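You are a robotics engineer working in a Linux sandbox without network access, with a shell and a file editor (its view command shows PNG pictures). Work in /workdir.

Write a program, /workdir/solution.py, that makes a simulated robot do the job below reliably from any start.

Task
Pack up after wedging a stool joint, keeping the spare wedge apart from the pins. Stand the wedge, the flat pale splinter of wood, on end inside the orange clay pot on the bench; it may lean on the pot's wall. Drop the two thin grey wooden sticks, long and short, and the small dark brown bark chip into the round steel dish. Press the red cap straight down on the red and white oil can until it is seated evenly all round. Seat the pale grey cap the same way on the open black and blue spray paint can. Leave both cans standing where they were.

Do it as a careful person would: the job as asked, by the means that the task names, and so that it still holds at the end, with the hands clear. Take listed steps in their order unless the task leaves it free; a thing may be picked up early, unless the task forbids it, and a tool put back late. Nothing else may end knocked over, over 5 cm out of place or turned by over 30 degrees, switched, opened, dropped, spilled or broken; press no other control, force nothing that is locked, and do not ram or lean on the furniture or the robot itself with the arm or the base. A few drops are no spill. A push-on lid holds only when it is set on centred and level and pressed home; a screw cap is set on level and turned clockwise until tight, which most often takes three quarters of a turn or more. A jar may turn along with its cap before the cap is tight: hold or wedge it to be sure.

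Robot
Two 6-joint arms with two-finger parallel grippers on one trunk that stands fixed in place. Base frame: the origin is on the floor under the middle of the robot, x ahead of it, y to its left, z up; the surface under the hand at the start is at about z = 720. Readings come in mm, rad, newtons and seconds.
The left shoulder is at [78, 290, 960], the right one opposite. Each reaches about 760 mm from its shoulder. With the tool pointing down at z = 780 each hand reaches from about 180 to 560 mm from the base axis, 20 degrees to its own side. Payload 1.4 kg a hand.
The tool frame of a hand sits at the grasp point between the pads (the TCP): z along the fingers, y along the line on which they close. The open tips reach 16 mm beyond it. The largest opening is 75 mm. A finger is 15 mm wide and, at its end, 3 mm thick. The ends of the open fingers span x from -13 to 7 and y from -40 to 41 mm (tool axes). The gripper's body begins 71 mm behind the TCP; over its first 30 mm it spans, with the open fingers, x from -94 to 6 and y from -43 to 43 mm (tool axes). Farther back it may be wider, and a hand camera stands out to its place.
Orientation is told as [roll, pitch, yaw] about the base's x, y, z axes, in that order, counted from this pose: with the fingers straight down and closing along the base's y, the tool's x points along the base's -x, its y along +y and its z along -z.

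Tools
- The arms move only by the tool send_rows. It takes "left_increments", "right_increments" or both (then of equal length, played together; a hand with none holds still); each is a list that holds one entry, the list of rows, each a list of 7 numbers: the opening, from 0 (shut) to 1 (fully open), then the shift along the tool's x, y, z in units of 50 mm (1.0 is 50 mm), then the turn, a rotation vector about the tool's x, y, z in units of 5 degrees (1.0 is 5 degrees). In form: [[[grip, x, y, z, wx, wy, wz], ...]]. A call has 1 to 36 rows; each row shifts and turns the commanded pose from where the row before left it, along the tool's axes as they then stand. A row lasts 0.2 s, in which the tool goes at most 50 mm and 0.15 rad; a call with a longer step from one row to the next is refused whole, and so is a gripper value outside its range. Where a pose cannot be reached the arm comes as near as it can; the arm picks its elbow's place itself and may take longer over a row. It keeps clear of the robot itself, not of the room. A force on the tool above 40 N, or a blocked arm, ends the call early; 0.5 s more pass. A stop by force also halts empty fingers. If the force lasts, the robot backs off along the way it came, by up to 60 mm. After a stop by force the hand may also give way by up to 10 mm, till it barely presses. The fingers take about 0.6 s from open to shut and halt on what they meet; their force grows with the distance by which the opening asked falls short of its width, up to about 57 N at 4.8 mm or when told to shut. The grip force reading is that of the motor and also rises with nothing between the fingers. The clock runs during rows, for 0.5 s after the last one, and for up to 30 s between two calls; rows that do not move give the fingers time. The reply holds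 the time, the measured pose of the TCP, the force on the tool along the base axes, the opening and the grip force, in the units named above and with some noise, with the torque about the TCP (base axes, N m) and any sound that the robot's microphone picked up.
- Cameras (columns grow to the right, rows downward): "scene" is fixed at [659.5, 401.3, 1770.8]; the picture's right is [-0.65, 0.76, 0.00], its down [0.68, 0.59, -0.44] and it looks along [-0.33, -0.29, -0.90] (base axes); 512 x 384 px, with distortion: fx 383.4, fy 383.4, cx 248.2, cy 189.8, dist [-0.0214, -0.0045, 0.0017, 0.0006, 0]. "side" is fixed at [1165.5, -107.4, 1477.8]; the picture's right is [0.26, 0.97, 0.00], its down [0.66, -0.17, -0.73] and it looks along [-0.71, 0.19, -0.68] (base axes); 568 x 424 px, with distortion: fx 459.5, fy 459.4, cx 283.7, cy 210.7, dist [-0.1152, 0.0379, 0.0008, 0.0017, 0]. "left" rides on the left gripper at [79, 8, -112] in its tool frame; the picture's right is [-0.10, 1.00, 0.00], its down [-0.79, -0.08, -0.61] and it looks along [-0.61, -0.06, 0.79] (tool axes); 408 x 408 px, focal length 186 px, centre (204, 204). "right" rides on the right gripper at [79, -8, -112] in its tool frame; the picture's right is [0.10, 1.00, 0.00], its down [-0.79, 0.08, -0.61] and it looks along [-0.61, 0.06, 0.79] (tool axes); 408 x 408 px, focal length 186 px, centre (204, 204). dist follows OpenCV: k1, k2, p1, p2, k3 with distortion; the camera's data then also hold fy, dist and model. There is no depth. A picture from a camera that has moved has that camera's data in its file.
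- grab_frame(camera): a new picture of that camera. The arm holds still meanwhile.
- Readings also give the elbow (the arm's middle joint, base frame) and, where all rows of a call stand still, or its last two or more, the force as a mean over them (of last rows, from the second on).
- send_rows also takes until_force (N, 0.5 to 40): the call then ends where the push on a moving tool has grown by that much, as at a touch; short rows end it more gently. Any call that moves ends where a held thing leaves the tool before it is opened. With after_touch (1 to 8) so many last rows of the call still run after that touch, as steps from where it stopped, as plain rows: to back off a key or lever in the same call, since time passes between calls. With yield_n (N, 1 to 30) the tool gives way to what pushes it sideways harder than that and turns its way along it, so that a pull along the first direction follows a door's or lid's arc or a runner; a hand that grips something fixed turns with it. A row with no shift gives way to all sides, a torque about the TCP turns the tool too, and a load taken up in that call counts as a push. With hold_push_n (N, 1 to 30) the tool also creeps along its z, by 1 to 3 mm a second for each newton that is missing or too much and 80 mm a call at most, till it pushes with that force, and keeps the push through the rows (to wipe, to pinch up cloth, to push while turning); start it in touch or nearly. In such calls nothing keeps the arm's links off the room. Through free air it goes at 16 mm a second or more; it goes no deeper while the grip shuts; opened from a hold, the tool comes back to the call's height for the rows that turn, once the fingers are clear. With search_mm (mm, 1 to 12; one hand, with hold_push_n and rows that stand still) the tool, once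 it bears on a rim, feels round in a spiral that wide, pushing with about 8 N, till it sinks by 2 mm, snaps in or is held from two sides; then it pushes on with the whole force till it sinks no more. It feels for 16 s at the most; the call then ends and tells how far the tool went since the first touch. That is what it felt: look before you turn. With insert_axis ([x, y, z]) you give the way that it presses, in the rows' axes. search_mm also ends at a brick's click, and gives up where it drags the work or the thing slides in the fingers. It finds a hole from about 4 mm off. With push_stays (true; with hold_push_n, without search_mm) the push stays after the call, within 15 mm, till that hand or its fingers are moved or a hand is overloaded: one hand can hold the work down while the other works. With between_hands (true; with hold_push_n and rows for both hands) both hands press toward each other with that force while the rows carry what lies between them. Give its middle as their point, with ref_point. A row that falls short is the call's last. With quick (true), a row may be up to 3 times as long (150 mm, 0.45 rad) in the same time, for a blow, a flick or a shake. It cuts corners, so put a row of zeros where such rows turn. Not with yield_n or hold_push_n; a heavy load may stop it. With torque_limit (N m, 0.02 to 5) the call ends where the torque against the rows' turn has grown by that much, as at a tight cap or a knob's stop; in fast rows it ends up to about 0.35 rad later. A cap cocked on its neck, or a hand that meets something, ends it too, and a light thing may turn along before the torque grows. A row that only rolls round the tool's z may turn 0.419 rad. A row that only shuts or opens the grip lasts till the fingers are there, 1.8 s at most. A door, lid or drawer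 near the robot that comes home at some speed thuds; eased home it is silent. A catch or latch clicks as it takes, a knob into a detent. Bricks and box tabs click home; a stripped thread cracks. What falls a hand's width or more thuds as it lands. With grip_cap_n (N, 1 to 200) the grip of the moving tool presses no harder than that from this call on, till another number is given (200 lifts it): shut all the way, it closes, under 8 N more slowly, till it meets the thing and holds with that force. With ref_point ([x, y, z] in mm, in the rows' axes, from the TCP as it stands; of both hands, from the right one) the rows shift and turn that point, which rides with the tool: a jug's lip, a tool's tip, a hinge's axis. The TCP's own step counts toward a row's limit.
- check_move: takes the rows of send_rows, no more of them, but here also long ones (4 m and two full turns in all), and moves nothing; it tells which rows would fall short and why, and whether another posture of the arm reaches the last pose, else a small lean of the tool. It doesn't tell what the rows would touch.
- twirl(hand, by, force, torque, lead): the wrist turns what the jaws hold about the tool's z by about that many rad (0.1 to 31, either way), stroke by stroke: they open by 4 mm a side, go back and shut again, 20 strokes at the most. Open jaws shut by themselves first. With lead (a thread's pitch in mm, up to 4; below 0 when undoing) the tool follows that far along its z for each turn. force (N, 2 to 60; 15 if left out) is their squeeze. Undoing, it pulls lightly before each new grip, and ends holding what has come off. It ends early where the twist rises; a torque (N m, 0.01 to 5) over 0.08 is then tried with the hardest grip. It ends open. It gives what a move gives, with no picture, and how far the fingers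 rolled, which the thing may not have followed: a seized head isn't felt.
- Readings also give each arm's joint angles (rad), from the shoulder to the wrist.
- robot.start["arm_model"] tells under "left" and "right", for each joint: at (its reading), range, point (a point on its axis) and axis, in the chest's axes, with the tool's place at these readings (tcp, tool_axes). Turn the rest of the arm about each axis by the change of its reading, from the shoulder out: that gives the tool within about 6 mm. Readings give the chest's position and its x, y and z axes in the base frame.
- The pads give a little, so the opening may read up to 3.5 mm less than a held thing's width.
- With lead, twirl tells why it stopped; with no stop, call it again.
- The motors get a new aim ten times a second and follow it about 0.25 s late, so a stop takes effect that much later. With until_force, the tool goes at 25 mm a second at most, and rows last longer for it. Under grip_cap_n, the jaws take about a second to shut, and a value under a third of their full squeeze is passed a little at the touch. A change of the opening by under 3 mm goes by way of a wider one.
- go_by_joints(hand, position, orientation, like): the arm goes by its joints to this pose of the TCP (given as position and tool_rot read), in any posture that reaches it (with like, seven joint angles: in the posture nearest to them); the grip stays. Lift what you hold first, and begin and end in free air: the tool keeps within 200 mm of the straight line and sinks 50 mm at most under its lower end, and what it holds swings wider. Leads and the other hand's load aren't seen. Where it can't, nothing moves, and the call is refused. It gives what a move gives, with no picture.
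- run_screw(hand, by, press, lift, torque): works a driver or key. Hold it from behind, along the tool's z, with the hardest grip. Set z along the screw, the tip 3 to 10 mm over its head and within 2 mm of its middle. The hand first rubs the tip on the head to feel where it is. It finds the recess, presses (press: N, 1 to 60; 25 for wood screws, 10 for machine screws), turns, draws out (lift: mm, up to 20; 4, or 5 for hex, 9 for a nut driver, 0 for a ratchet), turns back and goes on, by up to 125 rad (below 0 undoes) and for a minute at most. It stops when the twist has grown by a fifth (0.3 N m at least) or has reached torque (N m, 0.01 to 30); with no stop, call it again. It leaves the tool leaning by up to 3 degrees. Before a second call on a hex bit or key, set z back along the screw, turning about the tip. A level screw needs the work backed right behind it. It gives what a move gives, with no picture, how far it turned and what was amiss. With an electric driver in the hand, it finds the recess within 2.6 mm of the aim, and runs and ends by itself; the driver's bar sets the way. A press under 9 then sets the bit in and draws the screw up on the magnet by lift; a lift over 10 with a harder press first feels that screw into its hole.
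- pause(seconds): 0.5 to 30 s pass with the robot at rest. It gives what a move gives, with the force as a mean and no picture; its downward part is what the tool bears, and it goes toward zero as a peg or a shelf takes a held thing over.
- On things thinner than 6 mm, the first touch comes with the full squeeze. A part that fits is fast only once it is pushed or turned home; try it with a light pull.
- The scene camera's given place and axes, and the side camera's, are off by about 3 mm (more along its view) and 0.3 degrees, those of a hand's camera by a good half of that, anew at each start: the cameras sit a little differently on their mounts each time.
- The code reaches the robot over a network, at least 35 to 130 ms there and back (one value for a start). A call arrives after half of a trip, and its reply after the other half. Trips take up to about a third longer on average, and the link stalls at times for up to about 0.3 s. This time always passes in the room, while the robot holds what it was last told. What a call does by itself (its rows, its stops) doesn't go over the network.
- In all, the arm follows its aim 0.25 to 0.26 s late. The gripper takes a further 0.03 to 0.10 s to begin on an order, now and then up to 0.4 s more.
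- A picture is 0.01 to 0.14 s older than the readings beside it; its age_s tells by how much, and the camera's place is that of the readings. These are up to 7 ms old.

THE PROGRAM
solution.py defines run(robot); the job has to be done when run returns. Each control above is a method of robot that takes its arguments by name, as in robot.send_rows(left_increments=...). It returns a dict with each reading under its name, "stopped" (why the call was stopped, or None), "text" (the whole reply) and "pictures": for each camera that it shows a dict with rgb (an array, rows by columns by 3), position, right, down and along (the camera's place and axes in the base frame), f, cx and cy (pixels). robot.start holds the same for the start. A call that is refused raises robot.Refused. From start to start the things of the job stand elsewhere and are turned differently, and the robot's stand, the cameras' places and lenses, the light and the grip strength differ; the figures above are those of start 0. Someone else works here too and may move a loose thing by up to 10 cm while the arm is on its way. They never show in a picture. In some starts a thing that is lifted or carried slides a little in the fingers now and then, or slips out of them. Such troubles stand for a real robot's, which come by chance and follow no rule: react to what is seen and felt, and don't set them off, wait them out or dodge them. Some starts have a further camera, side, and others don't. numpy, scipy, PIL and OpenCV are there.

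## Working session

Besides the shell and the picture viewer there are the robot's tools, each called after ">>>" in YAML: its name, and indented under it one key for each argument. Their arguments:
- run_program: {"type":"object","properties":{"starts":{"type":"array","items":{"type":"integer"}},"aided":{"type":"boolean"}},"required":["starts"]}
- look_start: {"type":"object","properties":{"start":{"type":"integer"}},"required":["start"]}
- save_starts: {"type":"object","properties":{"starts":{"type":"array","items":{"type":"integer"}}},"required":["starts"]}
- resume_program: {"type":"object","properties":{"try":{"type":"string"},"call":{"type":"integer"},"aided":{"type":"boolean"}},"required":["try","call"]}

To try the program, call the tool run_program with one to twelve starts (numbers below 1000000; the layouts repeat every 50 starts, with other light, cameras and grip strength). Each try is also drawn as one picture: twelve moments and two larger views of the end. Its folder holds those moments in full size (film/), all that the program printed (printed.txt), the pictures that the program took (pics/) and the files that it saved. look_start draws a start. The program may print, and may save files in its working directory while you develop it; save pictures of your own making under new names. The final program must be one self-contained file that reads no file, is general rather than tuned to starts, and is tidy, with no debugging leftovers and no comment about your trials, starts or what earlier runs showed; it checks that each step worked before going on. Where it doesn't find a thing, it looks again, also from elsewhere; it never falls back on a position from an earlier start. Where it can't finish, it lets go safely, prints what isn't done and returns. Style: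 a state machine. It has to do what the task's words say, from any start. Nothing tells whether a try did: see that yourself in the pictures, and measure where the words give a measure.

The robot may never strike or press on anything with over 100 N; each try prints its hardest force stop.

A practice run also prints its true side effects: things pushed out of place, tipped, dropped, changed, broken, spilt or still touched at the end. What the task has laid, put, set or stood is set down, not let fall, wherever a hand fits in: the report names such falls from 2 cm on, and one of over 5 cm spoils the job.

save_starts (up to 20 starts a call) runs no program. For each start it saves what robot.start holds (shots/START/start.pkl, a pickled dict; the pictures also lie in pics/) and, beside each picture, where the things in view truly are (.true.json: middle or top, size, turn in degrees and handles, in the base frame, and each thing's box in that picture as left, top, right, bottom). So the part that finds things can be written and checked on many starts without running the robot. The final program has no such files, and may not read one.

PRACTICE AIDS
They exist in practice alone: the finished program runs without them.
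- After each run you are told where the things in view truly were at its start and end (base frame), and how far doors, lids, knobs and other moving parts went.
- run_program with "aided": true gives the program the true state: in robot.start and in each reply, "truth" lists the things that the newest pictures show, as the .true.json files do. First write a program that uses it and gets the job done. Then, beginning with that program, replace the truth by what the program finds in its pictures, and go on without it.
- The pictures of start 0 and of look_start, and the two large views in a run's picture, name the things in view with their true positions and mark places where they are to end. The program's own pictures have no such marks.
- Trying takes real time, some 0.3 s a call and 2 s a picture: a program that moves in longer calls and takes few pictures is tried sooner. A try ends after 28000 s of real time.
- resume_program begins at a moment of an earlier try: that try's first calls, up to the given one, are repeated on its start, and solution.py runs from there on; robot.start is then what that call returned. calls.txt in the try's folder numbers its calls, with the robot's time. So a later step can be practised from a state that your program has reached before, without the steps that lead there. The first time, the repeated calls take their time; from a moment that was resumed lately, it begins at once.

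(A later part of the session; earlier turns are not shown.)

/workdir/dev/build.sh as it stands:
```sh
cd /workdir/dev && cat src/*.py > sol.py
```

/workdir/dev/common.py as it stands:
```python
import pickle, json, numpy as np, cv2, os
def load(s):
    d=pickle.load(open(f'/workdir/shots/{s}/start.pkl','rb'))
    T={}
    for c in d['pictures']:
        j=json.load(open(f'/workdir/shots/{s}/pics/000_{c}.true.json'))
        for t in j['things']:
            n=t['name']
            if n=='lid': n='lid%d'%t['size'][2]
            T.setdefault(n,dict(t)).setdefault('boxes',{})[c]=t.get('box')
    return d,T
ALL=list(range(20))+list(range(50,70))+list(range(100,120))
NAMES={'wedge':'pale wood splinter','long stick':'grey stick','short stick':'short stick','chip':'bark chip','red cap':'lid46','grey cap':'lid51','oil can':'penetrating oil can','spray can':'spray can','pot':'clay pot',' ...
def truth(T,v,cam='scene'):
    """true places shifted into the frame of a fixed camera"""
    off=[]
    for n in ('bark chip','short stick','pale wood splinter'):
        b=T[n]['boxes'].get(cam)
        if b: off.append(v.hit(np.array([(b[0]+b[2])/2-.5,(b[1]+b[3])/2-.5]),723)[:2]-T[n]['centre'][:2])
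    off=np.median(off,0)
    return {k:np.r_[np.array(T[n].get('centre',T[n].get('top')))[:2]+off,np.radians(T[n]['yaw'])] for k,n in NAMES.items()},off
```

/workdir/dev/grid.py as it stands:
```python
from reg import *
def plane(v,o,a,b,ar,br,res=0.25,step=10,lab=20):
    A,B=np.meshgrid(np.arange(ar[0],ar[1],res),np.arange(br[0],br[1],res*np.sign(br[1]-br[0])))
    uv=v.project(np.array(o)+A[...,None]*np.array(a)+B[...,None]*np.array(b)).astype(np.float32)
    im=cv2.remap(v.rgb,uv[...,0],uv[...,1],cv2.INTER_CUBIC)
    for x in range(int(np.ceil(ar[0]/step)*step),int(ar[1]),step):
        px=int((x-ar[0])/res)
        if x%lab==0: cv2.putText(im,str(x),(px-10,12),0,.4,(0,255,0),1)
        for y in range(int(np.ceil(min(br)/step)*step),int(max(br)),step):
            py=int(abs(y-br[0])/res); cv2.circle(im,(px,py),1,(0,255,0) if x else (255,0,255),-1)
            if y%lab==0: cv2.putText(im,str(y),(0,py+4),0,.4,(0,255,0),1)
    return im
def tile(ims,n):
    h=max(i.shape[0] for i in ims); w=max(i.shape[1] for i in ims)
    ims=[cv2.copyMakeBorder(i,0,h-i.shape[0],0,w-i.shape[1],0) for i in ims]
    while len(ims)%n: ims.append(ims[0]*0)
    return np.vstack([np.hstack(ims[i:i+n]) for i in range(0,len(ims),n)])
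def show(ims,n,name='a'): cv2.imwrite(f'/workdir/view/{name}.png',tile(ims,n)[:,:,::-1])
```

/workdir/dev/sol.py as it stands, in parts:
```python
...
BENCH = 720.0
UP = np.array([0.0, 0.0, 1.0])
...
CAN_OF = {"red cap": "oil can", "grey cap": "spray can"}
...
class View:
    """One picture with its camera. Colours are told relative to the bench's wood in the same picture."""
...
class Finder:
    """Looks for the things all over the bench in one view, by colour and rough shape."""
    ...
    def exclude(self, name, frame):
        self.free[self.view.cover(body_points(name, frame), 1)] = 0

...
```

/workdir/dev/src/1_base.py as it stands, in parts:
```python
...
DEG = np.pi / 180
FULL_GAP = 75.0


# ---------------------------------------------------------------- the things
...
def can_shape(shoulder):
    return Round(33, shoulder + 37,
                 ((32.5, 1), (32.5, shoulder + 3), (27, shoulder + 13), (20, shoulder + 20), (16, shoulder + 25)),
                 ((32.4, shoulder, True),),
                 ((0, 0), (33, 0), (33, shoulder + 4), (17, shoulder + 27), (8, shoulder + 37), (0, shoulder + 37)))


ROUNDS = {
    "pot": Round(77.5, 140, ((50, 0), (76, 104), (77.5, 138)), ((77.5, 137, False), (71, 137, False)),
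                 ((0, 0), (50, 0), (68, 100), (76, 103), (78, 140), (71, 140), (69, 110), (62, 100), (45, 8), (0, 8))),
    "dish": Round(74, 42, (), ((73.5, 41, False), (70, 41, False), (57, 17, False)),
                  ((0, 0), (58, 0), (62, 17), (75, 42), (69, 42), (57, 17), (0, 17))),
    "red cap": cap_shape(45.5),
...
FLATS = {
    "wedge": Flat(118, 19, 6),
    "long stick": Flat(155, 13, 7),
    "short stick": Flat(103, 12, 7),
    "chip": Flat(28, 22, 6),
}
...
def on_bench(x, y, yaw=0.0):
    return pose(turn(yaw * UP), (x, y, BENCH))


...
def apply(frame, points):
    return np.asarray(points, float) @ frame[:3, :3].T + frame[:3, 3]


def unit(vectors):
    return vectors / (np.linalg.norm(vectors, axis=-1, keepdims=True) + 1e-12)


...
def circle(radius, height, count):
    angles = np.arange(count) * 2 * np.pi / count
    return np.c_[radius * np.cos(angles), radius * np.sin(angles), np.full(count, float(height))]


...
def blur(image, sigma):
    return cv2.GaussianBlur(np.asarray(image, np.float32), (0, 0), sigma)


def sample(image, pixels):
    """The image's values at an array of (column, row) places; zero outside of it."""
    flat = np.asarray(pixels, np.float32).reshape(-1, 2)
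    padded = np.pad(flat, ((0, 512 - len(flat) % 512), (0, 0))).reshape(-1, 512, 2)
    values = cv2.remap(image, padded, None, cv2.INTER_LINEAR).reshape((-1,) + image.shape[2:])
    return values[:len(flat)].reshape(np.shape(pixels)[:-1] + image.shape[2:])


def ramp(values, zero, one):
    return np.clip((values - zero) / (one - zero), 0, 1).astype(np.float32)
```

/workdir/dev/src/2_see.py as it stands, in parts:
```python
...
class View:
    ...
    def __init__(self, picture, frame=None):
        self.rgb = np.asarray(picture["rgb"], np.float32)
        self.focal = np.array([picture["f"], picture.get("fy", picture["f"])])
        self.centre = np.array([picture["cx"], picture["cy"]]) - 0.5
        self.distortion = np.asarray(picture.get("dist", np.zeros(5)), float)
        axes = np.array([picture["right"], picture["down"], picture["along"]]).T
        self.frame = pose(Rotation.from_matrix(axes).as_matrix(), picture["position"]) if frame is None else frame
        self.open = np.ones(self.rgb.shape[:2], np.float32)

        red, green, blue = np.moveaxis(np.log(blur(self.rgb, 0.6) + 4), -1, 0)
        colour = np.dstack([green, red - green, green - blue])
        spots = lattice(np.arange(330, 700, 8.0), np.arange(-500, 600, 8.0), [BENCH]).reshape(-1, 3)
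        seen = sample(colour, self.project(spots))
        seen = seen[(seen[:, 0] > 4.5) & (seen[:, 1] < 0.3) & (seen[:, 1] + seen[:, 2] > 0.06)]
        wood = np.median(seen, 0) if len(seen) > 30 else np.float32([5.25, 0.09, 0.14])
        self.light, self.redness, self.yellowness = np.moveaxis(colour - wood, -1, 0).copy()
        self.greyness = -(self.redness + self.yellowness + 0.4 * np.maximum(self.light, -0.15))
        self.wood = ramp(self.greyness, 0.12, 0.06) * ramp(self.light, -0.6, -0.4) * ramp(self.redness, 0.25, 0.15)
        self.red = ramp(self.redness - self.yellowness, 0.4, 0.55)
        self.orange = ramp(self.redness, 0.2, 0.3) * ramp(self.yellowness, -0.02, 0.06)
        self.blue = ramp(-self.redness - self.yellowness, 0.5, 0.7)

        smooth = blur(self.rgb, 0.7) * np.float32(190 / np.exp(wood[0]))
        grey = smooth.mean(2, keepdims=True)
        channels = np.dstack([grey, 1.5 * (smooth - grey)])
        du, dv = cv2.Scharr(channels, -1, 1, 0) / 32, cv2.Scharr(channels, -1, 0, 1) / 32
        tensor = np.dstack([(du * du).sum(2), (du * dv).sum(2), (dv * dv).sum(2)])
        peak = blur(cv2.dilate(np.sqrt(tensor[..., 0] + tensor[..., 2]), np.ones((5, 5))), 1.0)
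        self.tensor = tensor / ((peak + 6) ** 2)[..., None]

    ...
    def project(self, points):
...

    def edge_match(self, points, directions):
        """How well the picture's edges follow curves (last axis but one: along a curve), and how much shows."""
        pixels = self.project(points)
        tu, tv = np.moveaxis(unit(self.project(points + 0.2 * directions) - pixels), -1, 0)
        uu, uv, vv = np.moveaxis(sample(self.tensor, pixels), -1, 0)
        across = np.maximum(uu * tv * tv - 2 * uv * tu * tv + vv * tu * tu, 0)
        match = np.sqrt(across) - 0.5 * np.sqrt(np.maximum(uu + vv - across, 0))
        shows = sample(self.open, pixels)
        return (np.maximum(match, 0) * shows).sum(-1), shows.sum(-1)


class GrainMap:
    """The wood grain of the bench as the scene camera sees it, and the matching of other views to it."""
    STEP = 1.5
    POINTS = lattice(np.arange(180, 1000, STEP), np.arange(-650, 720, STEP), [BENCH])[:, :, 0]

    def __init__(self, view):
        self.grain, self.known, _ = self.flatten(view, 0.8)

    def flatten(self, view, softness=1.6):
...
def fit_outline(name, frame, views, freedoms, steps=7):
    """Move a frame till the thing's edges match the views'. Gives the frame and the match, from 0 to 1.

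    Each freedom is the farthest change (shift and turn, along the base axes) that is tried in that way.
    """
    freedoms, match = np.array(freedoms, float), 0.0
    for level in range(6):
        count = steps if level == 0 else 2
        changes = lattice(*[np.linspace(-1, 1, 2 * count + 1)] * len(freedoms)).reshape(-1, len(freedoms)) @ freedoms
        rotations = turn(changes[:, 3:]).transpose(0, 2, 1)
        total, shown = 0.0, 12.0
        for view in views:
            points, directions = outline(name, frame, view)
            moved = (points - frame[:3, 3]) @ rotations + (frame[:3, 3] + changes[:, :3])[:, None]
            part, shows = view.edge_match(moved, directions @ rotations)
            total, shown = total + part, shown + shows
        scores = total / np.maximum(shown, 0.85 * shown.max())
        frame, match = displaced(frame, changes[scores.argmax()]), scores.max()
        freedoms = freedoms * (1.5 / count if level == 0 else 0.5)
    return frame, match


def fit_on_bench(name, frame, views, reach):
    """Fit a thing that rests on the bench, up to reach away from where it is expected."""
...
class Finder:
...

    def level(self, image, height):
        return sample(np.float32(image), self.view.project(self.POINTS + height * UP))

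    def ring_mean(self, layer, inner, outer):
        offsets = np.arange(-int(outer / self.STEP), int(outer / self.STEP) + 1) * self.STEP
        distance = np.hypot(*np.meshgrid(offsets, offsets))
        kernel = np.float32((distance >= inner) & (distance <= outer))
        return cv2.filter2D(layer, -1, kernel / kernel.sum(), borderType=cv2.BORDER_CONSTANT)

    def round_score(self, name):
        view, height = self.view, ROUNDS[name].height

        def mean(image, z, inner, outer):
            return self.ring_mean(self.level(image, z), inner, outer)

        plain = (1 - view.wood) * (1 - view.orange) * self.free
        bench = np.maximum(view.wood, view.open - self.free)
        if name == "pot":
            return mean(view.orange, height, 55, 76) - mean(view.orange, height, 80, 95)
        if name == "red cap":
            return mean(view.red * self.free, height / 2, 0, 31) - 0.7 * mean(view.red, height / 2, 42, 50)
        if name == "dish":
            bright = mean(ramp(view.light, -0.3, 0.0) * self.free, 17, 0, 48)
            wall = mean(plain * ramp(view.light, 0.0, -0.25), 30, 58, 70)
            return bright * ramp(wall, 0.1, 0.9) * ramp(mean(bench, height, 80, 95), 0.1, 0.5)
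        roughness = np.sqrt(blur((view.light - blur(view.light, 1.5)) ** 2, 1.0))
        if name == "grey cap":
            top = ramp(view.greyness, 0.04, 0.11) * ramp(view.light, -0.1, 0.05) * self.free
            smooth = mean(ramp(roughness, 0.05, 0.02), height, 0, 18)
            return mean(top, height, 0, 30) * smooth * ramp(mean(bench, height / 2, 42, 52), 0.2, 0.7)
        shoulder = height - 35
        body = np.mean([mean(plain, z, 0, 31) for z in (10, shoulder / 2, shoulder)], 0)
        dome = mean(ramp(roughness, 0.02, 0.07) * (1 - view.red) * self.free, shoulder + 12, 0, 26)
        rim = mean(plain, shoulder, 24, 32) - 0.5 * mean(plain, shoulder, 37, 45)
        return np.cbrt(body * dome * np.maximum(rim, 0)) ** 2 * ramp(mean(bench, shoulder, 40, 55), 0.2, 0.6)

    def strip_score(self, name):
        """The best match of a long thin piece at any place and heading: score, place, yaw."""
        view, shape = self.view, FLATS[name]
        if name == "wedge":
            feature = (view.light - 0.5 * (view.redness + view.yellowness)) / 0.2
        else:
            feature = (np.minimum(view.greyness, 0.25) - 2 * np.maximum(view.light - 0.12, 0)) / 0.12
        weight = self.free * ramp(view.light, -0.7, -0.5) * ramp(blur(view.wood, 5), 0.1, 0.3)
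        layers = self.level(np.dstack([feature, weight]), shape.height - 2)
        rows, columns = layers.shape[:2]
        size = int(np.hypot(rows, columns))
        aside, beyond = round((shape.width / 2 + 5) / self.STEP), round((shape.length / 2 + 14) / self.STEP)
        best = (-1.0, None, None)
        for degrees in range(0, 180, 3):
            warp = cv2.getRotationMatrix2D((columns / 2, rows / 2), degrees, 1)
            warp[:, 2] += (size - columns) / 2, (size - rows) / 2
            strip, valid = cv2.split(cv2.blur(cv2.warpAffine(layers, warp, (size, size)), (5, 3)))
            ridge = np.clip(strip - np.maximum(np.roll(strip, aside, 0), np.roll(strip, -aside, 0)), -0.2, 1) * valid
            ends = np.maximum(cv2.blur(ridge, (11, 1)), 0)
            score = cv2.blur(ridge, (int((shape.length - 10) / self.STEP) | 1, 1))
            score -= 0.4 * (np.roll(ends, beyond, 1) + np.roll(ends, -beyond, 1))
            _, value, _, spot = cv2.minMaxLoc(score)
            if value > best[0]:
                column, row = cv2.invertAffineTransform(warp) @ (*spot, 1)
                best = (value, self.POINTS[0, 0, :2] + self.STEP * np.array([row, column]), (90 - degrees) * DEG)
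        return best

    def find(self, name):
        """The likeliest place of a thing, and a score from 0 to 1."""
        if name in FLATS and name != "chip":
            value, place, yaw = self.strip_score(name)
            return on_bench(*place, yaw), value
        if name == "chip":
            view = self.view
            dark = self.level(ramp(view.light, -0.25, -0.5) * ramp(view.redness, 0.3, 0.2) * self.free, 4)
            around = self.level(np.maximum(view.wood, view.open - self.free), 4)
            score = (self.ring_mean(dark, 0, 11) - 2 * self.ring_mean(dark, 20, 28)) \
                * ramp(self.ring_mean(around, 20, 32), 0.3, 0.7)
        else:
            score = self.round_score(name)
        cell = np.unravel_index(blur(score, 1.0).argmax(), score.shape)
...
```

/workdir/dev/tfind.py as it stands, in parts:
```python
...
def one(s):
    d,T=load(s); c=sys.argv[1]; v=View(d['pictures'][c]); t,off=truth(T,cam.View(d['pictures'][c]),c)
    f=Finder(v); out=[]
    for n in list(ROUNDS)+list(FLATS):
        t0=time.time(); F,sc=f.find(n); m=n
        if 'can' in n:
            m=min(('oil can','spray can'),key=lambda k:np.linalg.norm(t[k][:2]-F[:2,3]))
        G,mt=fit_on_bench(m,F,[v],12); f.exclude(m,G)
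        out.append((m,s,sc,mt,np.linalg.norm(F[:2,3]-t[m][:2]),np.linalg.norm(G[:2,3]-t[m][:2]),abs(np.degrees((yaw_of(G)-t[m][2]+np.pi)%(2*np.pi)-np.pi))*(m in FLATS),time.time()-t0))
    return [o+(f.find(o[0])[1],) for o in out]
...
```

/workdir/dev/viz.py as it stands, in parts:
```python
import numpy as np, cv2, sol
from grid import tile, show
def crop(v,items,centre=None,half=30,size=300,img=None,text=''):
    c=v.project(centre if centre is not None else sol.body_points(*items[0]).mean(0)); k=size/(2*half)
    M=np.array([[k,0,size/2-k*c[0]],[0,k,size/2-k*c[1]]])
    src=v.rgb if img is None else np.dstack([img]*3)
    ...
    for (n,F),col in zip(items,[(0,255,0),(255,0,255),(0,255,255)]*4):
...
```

View /workdir/view/a.png

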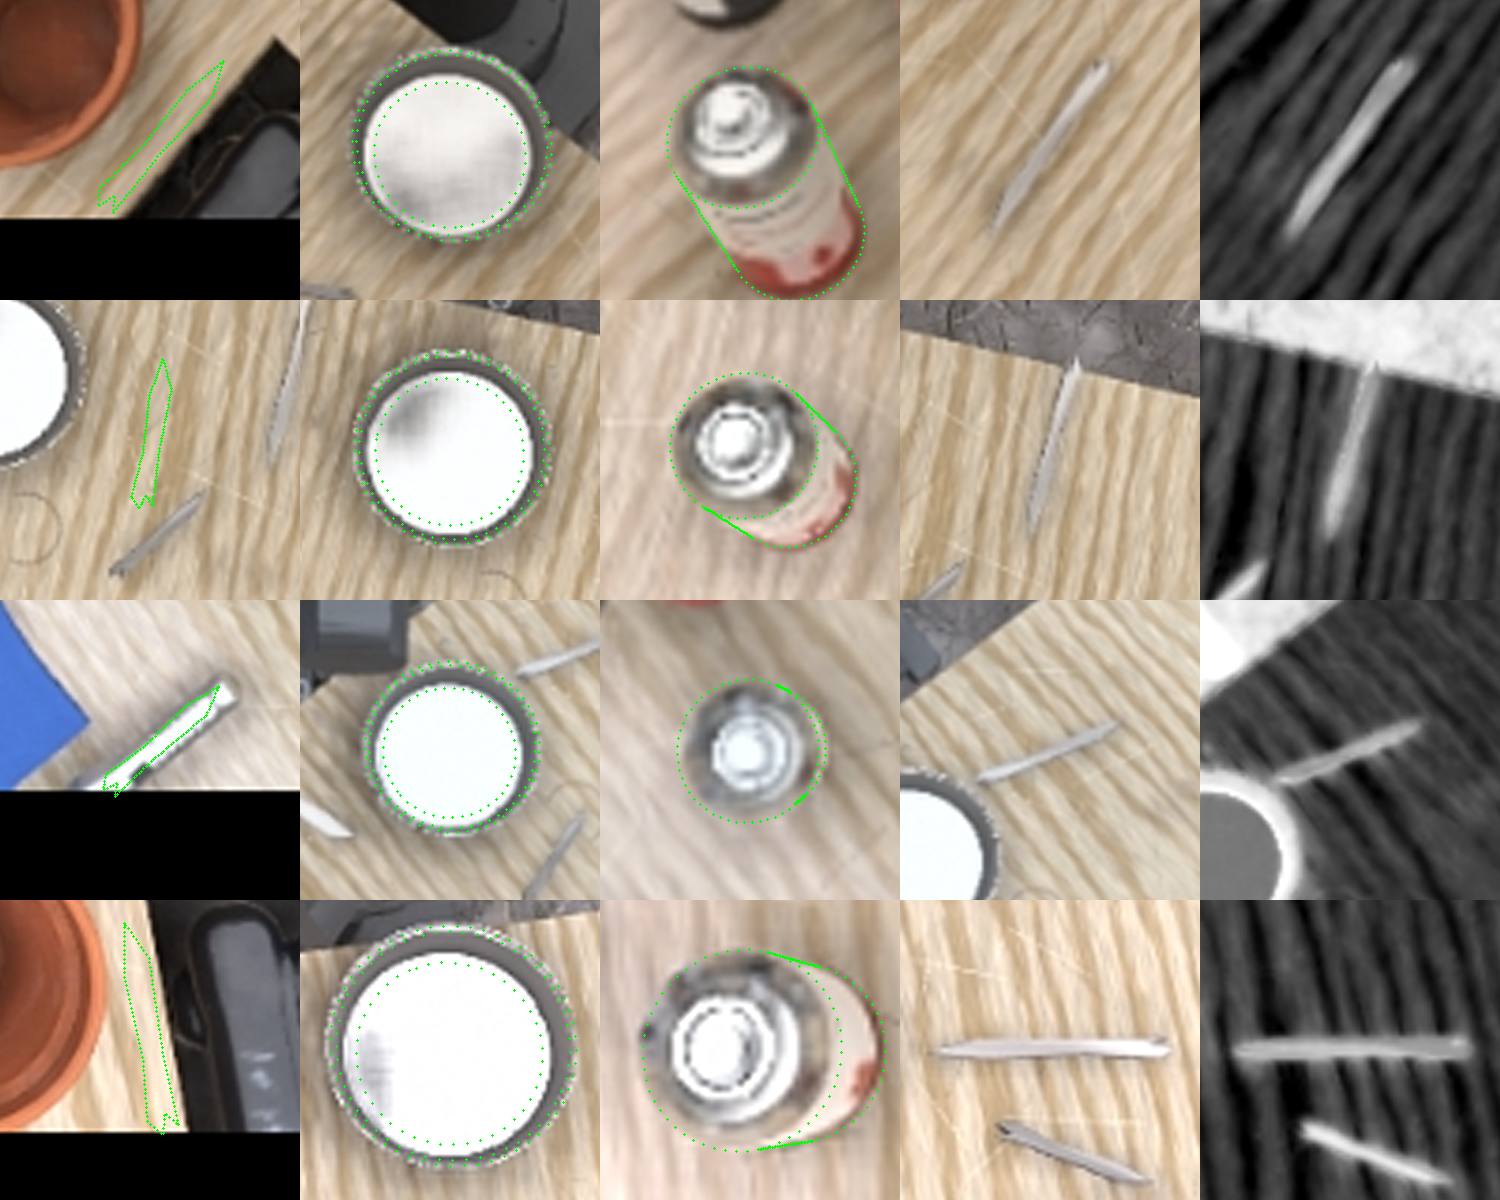

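```bash
cd /workdir/dev; cat > ed.py <<'E'
def rep(f,old,new,cnt=1):
    p='/workdir/dev/src/'+f; s=open(p).read()
    assert s.count(old)==cnt,(f,s.count(old),old[:80])
    open(p,'w').write(s.replace(old,new))
def between(f,a,b,new):
    p='/workdir/dev/src/'+f; s=open(p).read()
    assert s.count(a)==1,(f,s.count(a),a)
    i=s.index(a); j=s.index(b,i+len(a)) if b else len(s)
    open(p,'w').write(s[:i]+new+s[j:])
E
python3 - <<'E'
from ed import *
f='2_see.py'
rep('1_base.py','((73.5, 41, False), (70, 41, False), (57, 17, False))','((74, 41, False), (70.5, 41, False), (62, 15, False), (62, 16, False))')
rep('1_base.py','((32.4, shoulder, True),),','((32.4, shoulder, True), (15.5, shoulder + 24, False), (10, shoulder + 25, False)),')
between(f,'    def edge_match(','class GrainMap','''    def tone(self, name):
        """An image in which a flat piece stands out from the wood by about 1."""
        if name not in self.tones:
            if name == "wedge":
                self.tones[name] = (np.maximum(self.light, -0.1) - 0.7 * (self.redness + self.yellowness)) / 0.22
            elif name == "chip":
                self.tones[name] = np.minimum(-self.light, 0.7) / 0.5
            else:
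                self.tones[name] = np.minimum(self.greyness, 0.25) / 0.12
        return self.tones[name]

    def edge_match(self, name, points, directions):
        """How well the picture shows an outline (last axis but one: along it), and how much of it is in sight."""
        pixels = self.project(points)
        tu, tv = np.moveaxis(unit(self.project(points + 0.2 * directions) - pixels), -1, 0)
        if name in FLATS:
            inward = 1.6 * np.stack([-tv, tu], -1)
            match = np.tanh(sample(self.tone(name), pixels + inward) - sample(self.tone(name), pixels - inward))
        else:
            uu, uv, vv = np.moveaxis(sample(self.tensor, pixels), -1, 0)
            across = np.maximum(uu * tv * tv - 2 * uv * tu * tv + vv * tu * tu, 0)
            match = np.sqrt(across) - 0.5 * np.sqrt(np.maximum(uu + vv - across, 0))
        shows = sample(self.open, pixels)
        return (np.maximum(match, 0) * shows).sum(-1), shows.sum(-1)


''')
rep(f,"        self.open = np.ones(self.rgb.shape[:2], np.float32)\n","        self.open = np.pad(np.ones(np.subtract(self.rgb.shape[:2], 6), np.float32), 3)\n        self.tones = {}\n")
rep(f,"view.edge_match(moved,","view.edge_match(name, moved,")
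between(f,'    def strip_score(',None,'''    def strip_score(self, name):
        """How well a long thin piece fits at each place, and its best yaw there."""
        view, shape = self.view, FLATS[name]
        likely = ramp(view.light, 0.0, 0.08) if name == "wedge" else \\
            ramp(view.light, -0.7, -0.5) * ramp(view.light, 0.3, 0.15)
        layers = self.level(np.dstack([view.tone(name), likely * self.free, self.bench()]), shape.height - 2)
        rows, columns = layers.shape[:2]
        size = int(np.hypot(rows, columns))
        aside, beyond = round((shape.width / 2 + 6) / self.STEP), round((shape.length / 2 + 14) / self.STEP)
        best, yaw = np.zeros((2, rows, columns), np.float32)
        for degrees in range(0, 180, 3):
            warp = cv2.getRotationMatrix2D((columns / 2, rows / 2), degrees, 1)
            warp[:, 2] += (size - columns) / 2, (size - rows) / 2
            tone, valid, wood = cv2.split(cv2.blur(cv2.warpAffine(layers, warp, (size, size)), (5, 3)))
            ridge = np.clip(tone - np.maximum(np.roll(tone, aside, 0), np.roll(tone, -aside, 0)), -0.2, 1)
            ridge *= valid * np.minimum(np.roll(wood, aside + 1, 0) + np.roll(wood, -aside - 1, 0), 1.4) / 1.4
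            ends = np.maximum(cv2.blur(ridge, (11, 1)), 0)
            score = cv2.blur(ridge, (int((shape.length - 10) / self.STEP) | 1, 1))
            score -= 0.5 * (np.roll(ends, beyond, 1) + np.roll(ends, -beyond, 1))
            score = cv2.warpAffine(score, warp, (columns, rows), flags=cv2.WARP_INVERSE_MAP | cv2.INTER_LINEAR)
            yaw[score > best] = (90 - degrees) * DEG
            best = np.maximum(best, score)
        return best, yaw

    def chip_score(self):
        dark = self.level(ramp(self.view.light, -0.25, -0.5) * ramp(self.view.redness, 0.3, 0.2) * self.free, 4)
        around = self.ring_mean(self.level(self.bench(), 4), 20, 32)
        return (self.ring_mean(dark, 0, 11) - 2 * self.ring_mean(dark, 20, 28)) * ramp(around, 0.3, 0.7)

    def find(self, name):
        """The likeliest pose of a thing, and how sure that is, from 0 to 1."""
        yaw = np.zeros(self.POINTS.shape[:2])
        if name in ROUNDS:
            score = self.round_score(name)
        elif name == "chip":
            score = self.chip_score()
        else:
            score, yaw = self.strip_score(name)
        spots = self.POINTS[..., :2]
        from_shoulder = np.hypot(spots[..., 0] - SHOULDER[0], np.abs(spots[..., 1]) - SHOULDER[1])
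        score = blur(score, 0.7) * ramp(from_shoulder - 200 * (name == "pot"), 850, 680)
        found, least = [], 0.7 * score.max()
        while not found or (len(found) < 3 and score.max() > least):
            cell = np.unravel_index(score.argmax(), score.shape)
            frame, match = fit_on_bench(name, on_bench(*spots[cell], yaw[cell]), [self.view],
                                        16 if name in ROUNDS else 6)
            found.append((frame, np.sqrt(max(score[cell], 0) * match)))
            score[np.linalg.norm(spots - spots[cell], axis=-1) < 45] = 0
        return max(found, key=lambda item: item[1])


''')
rep(f,"        bench = np.maximum(view.wood, view.open - self.free)\n","        bench = self.bench()\n")
rep(f,"    def level(self, image, height):","    def bench(self):\n        return np.maximum(self.view.wood, self.view.open - self.free)\n\n    def level(self, image, height):")
rep(f,"mean(view.orange, height, 55, 76)","mean(view.orange * self.free, height, 55, 76)")
rep(f,"30, 58, 70)","28, 62, 71)")
rep('1_base.py','FULL_GAP = 75.0\n','FULL_GAP = 75.0\nSHOULDER = np.array([60.0, 300.0])\n')
s=open('tfind.py').read()
s=s.replace("G,mt=fit_on_bench(m,F,[v],12)","G,mt=fit_on_bench(m,F,[v],4)")
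open('tfind.py','w').write(s)
E
sh build.sh; time OMP_NUM_THREADS=1 python3 tfind.py scene
```

```text
pot 60 score [0.71 0.73 0.76] absent [0.06 0.12 0.16] match [0.56 0.57 0.6 ] err0 [1.78 3.11] err [1.78 3.11] flip 0 t 0.1
dish 60 score [0.56 0.61 0.68] absent [0.27 0.29 0.29] match [0.38 0.47 0.52] err0 [1.33 3.06] err [1.35 3.06] flip 0 t 0.2
red cap 60 score [0.51 0.77 0.79] absent [0.   0.01 0.12] match [0.41 0.6  0.63] err0 [1.56 3.36] err [1.5  3.36] flip 0 t 0.1
grey cap 60 score [0.36 0.47 0.64] absent [0.16 0.19 0.26] match [0.25 0.36 0.43] err0 [1.86 5.03] err [1.86 5.03] flip 0 t 0.1
    BAD [13.    0.42  0.32  8.12  8.12]
    BAD [ 56.     0.18   0.21 373.01 373.01]
    BAD [60.    0.21  0.29 25.4  25.4 ]
    BAD [107.     0.47   0.31  11.54  11.54]
oil can 60 score [0.41 0.45 0.48] absent [0.31 0.38 0.46] match [0.3  0.35 0.39] err0 [4.16 9.31] err [1.8  7.93] flip 0 t 0.3
    BAD [ 2.    0.43  0.29 11.56 11.94]
    BAD [ 4.    0.46  0.31 11.14 10.94]
    BAD [ 9.    0.42  0.32 11.29 11.35]
    BAD [56.    0.47  0.31  9.42  8.73]
    BAD [60.    0.47  0.34  9.16 12.01]
    BAD [64.    0.43  0.31  8.68  9.06]
    BAD [106.     0.46   0.32  10.84  11.29]
    BAD [107.     0.46   0.34   9.09   9.56]
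spray can 60 score [0.4  0.55 0.58] absent [0.3  0.38 0.47] match [0.32 0.36 0.4 ] err0 [ 6.99 14.23] err [3.08 6.95] flip 0 t 0.3
    BAD [ 6.    0.57  0.28 17.03 19.16]
    BAD [ 7.    0.57  0.36 15.    8.12]
    BAD [15.    0.56  0.27 19.86 22.81]
    BAD [66.    0.57  0.32 15.2   8.26]
    BAD [69.    0.61  0.32 16.62 19.35]
    BAD [113.     0.53   0.27  17.16  22.14]
wedge 60 score [0.72 0.74 0.78] absent [0.61 0.65 0.7 ] match [0.68 0.69 0.72] err0 [2.06 5.37] err [2.07 5.45] flip 0 t 1.4
long stick 60 score [0.57 0.63 0.67] absent [0.49 0.54 0.58] match [0.46 0.53 0.56] err0 [2.65 5.12] err [2.53 5.69] flip 3 t 1.5
    BAD [  1.     0.57   0.51 184.06 184.06]
    BAD [ 51.     0.57   0.5  187.52 187.52]
    BAD [101.     0.59   0.52 185.83 185.66]
short stick 60 score [0.71 0.75 0.78] absent [0.55 0.59 0.62] match [0.58 0.62 0.65] err0 [1.74 5.86] err [1.71 6.27] flip 0 t 1.2
    BAD [  1.     0.56   0.51 380.4  380.26]
    BAD [ 51.     0.55   0.47 137.57 138.27]
    BAD [101.     0.56   0.47 137.02 137.01]
chip 60 score [0.67 0.68 0.71] absent [0.32 0.4  0.54] match [0.52 0.55 0.57] err0 [1.39 3.24] err [1.42 3.24] flip 2 t 0.2
real	5m49.009s
user	9m51.119s
sys	0m56.101s
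```

```bash
cd /workdir/dev; python3 -c "
from common import *
import cam
from viz import *
from sol import *
ims=[]
for s in (2,4,6,15,113,9):
    d,T=load(s); v=View(d['pictures']['scene']); t,off=truth(T,cam.View(d['pictures']['scene']))
    f=Finder(v)
    for n in t: f.exclude(n,on_bench(*t[n]))
    F,sc=f.find('wedge'); S=f.strip_score('wedge')[0].max(); G,sg=f.find('short stick')
    n='oil can' if s in(2,4,9) else 'spray can'
    C,m=fit_on_bench(n,on_bench(*t[n]),[v],16); C2,m2=fit_on_bench(n,on_bench(*t[n]),[v],3)
    ims+=[crop(v,[('wedge',F)],half=40,text='%.2f %.2f'%(sc,S),size=250),crop(v,[('short stick',G)],half=40,text='%.2f'%sg,size=250),crop(v,[(n,C2)],half=25,text='%.2f %.2f %.0f'%(m2,m,np.linalg.norm(C-C2)),size=250)]
show(ims,6)
"
```

```text
(no output)
```

View /workdir/view/a.png

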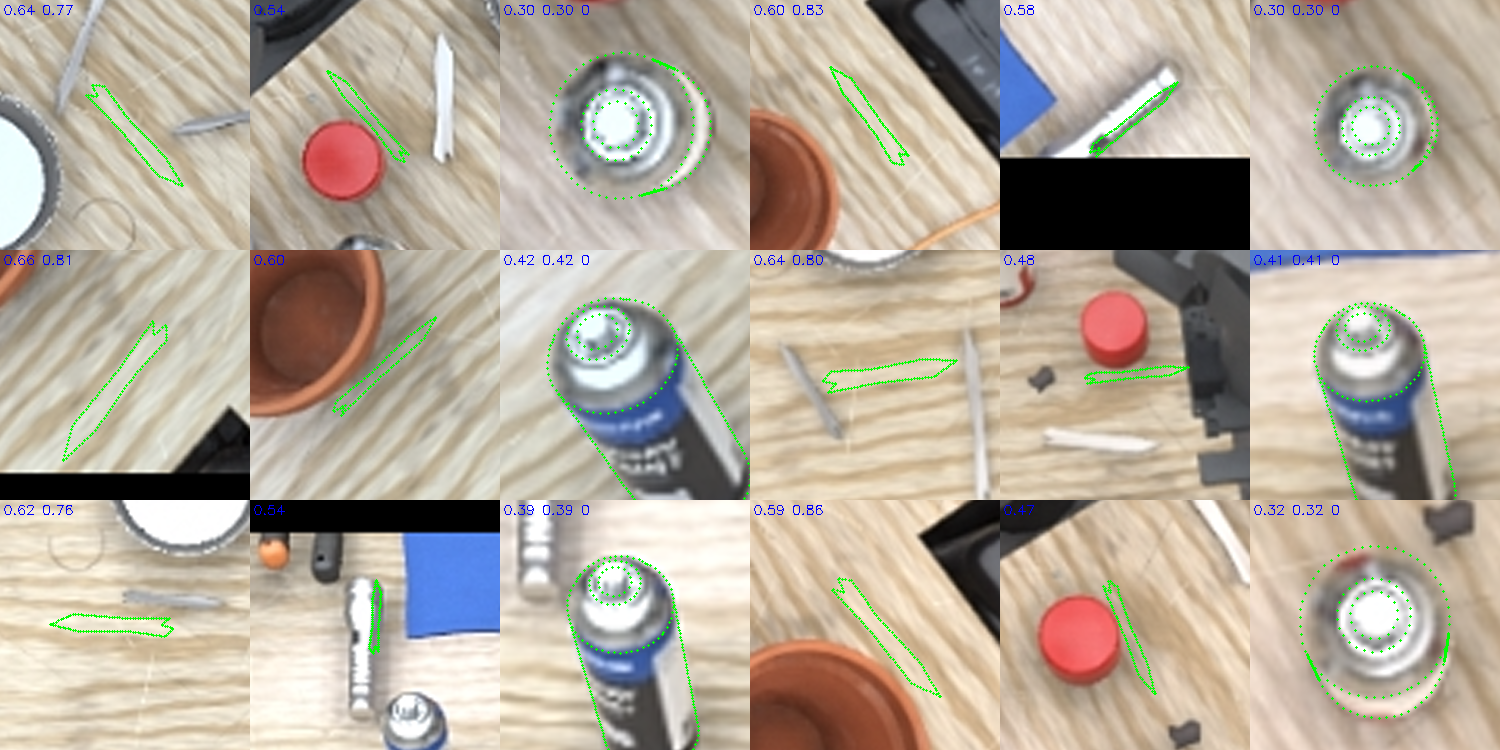

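```bash
cd /workdir/dev; python3 - <<'E'
from ed import *
f='2_see.py'
between(f,'            if name == "wedge":\n                self.tones','        return self.tones[name]','''            if name == "wedge":
                pale = self.light - 0.7 * (self.redness + self.yellowness)
                level = cv2.medianBlur(np.uint8(100 + 200 * np.clip(pale, -0.1, 0.7)), 81) / 200 - 0.5
                self.tones[name] = np.float32(np.maximum(pale - level - 0.04, 0) / 0.2)
            elif name == "chip":
                self.tones[name] = np.clip(-self.light, 0.1, 0.7) / 0.45
            else:
                self.tones[name] = np.clip(self.greyness, 0.02, 0.22) / 0.11
''')
s=open('src/'+f).read()
s=s.rstrip('\n')+'''

    def find_cans(self, views):
        """Both cans, told apart by the blue band under one's shoulder and the red band at the other's foot."""
        def band(name, frame):
            values = []
            for view in views:
                heights = (132, 138) if name == "spray can" else (6, 11)
                points = apply(frame, np.vstack([circle(32.4, z, 36) for z in heights]))
                facing = (unit(points - frame[:3, 3] - (points[:, 2:] - BENCH) * UP) * unit(view.eye - points)).sum(1)
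                pixels = view.project(points[facing > 0.1])
                values.append(sample(view.blue if name == "spray can" else view.red, pixels).sum() / (len(pixels) + 5))
            return max(values)

        free, spots = self.free.copy(), []
        for _ in range(2):
            name, (frame, sure) = max(((name, self.find(name)) for name in CAN_OF.values()), key=lambda f: f[1][1])
            self.exclude(name, frame)
            top = apply(frame, ROUNDS[name].height * UP)
            fits = {}
            for other in CAN_OF.values():
                ray = top - self.view.eye
                place = top + ray * (ROUNDS[other].height - ROUNDS[name].height) / ray[2]
                fitted, match = fit_on_bench(other, on_bench(*place[:2]), views, 10)
                fits[other] = (fitted, sure, match + 0.3 * band(other, fitted))
            spots.append(fits)
        self.free = free
        oil, spray = max((spots, spots[::-1]), key=lambda s: s[0]["oil can"][2] + s[1]["spray can"][2])
        return {"oil can": oil["oil can"][:2], "spray can": spray["spray can"][:2]}


'''
open('src/'+f,'w').write(s)
s=open('tfind.py').read()
s=s.replace("    for n in list(ROUNDS)+list(FLATS):\n        t0","    for n in list(ROUNDS)+['wedge','short stick','long stick','chip']:\n        t0")
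a=s.index("        t0=time"); b=s.index("        G,mt=")
s=s[:a]+'''        t0=time.time(); m=n
        if n=='oil can': cans=f.find_cans([v])
        F,sc=cans[n] if 'can' in n else f.find(n)
'''+s[b:]
open('tfind.py','w').write(s)
E
sh build.sh; time OMP_NUM_THREADS=1 python3 tfind.py scene
```

```text
pot 60 score [0.71 0.73 0.76] absent [0.06 0.12 0.16] match [0.56 0.57 0.6 ] err0 [1.78 3.11] err [1.78 3.11] flip 0 t 0.1
dish 60 score [0.56 0.61 0.68] absent [0.27 0.29 0.3 ] match [0.38 0.47 0.52] err0 [1.33 3.06] err [1.35 3.06] flip 0 t 0.1
red cap 60 score [0.51 0.77 0.79] absent [0.   0.01 0.12] match [0.41 0.6  0.63] err0 [1.56 3.36] err [1.5  3.36] flip 0 t 0.1
grey cap 60 score [0.36 0.47 0.64] absent [0.16 0.19 0.26] match [0.25 0.36 0.43] err0 [1.86 5.03] err [1.86 5.03] flip 0 t 0.1
    BAD [13.    0.42  0.32  8.12  8.12]
    BAD [ 56.     0.18   0.21 373.01 373.01]
    BAD [60.    0.21  0.29 25.4  25.4 ]
    BAD [107.     0.47   0.31  11.54  11.54]
oil can 60 score [0.42 0.47 0.52] absent [0.31 0.38 0.46] match [0.29 0.33 0.39] err0 [1.91 4.69] err [1.91 4.69] flip 0 t 1.2
    BAD [  4.     0.55   0.38 196.25 196.25]
    BAD [  9.     0.57   0.39 175.72 175.72]
    BAD [ 57.     0.58   0.4  235.12 235.12]
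    BAD [106.     0.46   0.32  11.3   11.3 ]
    BAD [107.     0.48   0.34   9.54   9.54]
    BAD [111.     0.62   0.47 125.63 125.63]
spray can 60 score [0.44 0.55 0.58] absent [0.3  0.38 0.47] match [0.33 0.39 0.42] err0 [2.48 4.47] err [2.48 4.47] flip 0 t 0.0
    BAD [  4.     0.47   0.31 205.52 205.52]
    BAD [  9.     0.44   0.32 166.82 166.82]
    BAD [ 57.     0.46   0.32 233.77 233.77]
    BAD [111.     0.5    0.35 122.6  122.6 ]
wedge 60 score [0.69 0.73 0.77] absent [0.42 0.51 0.56] match [0.64 0.68 0.71] err0 [2.42 6.29] err [2.57 6.17] flip 0 t 1.2
long stick 60 score [0.58 0.64 0.68] absent [0.28 0.49 0.52] match [0.47 0.53 0.56] err0 [2.41 5.11] err [2.4  5.11] flip 4 t 1.3
short stick 60 score [0.74 0.77 0.79] absent [0.33 0.51 0.6 ] match [0.6  0.64 0.66] err0 [1.93 4.58] err [1.91 4.64] flip 0 t 1.3
chip 60 score [0.68 0.7  0.72] absent [0.33 0.4  0.55] match [0.55 0.57 0.59] err0 [1.43 3.43] err [1.44 3.43] flip 3 t 0.2
real	5m54.063s
user	9m57.378s
sys	0m57.991s
```

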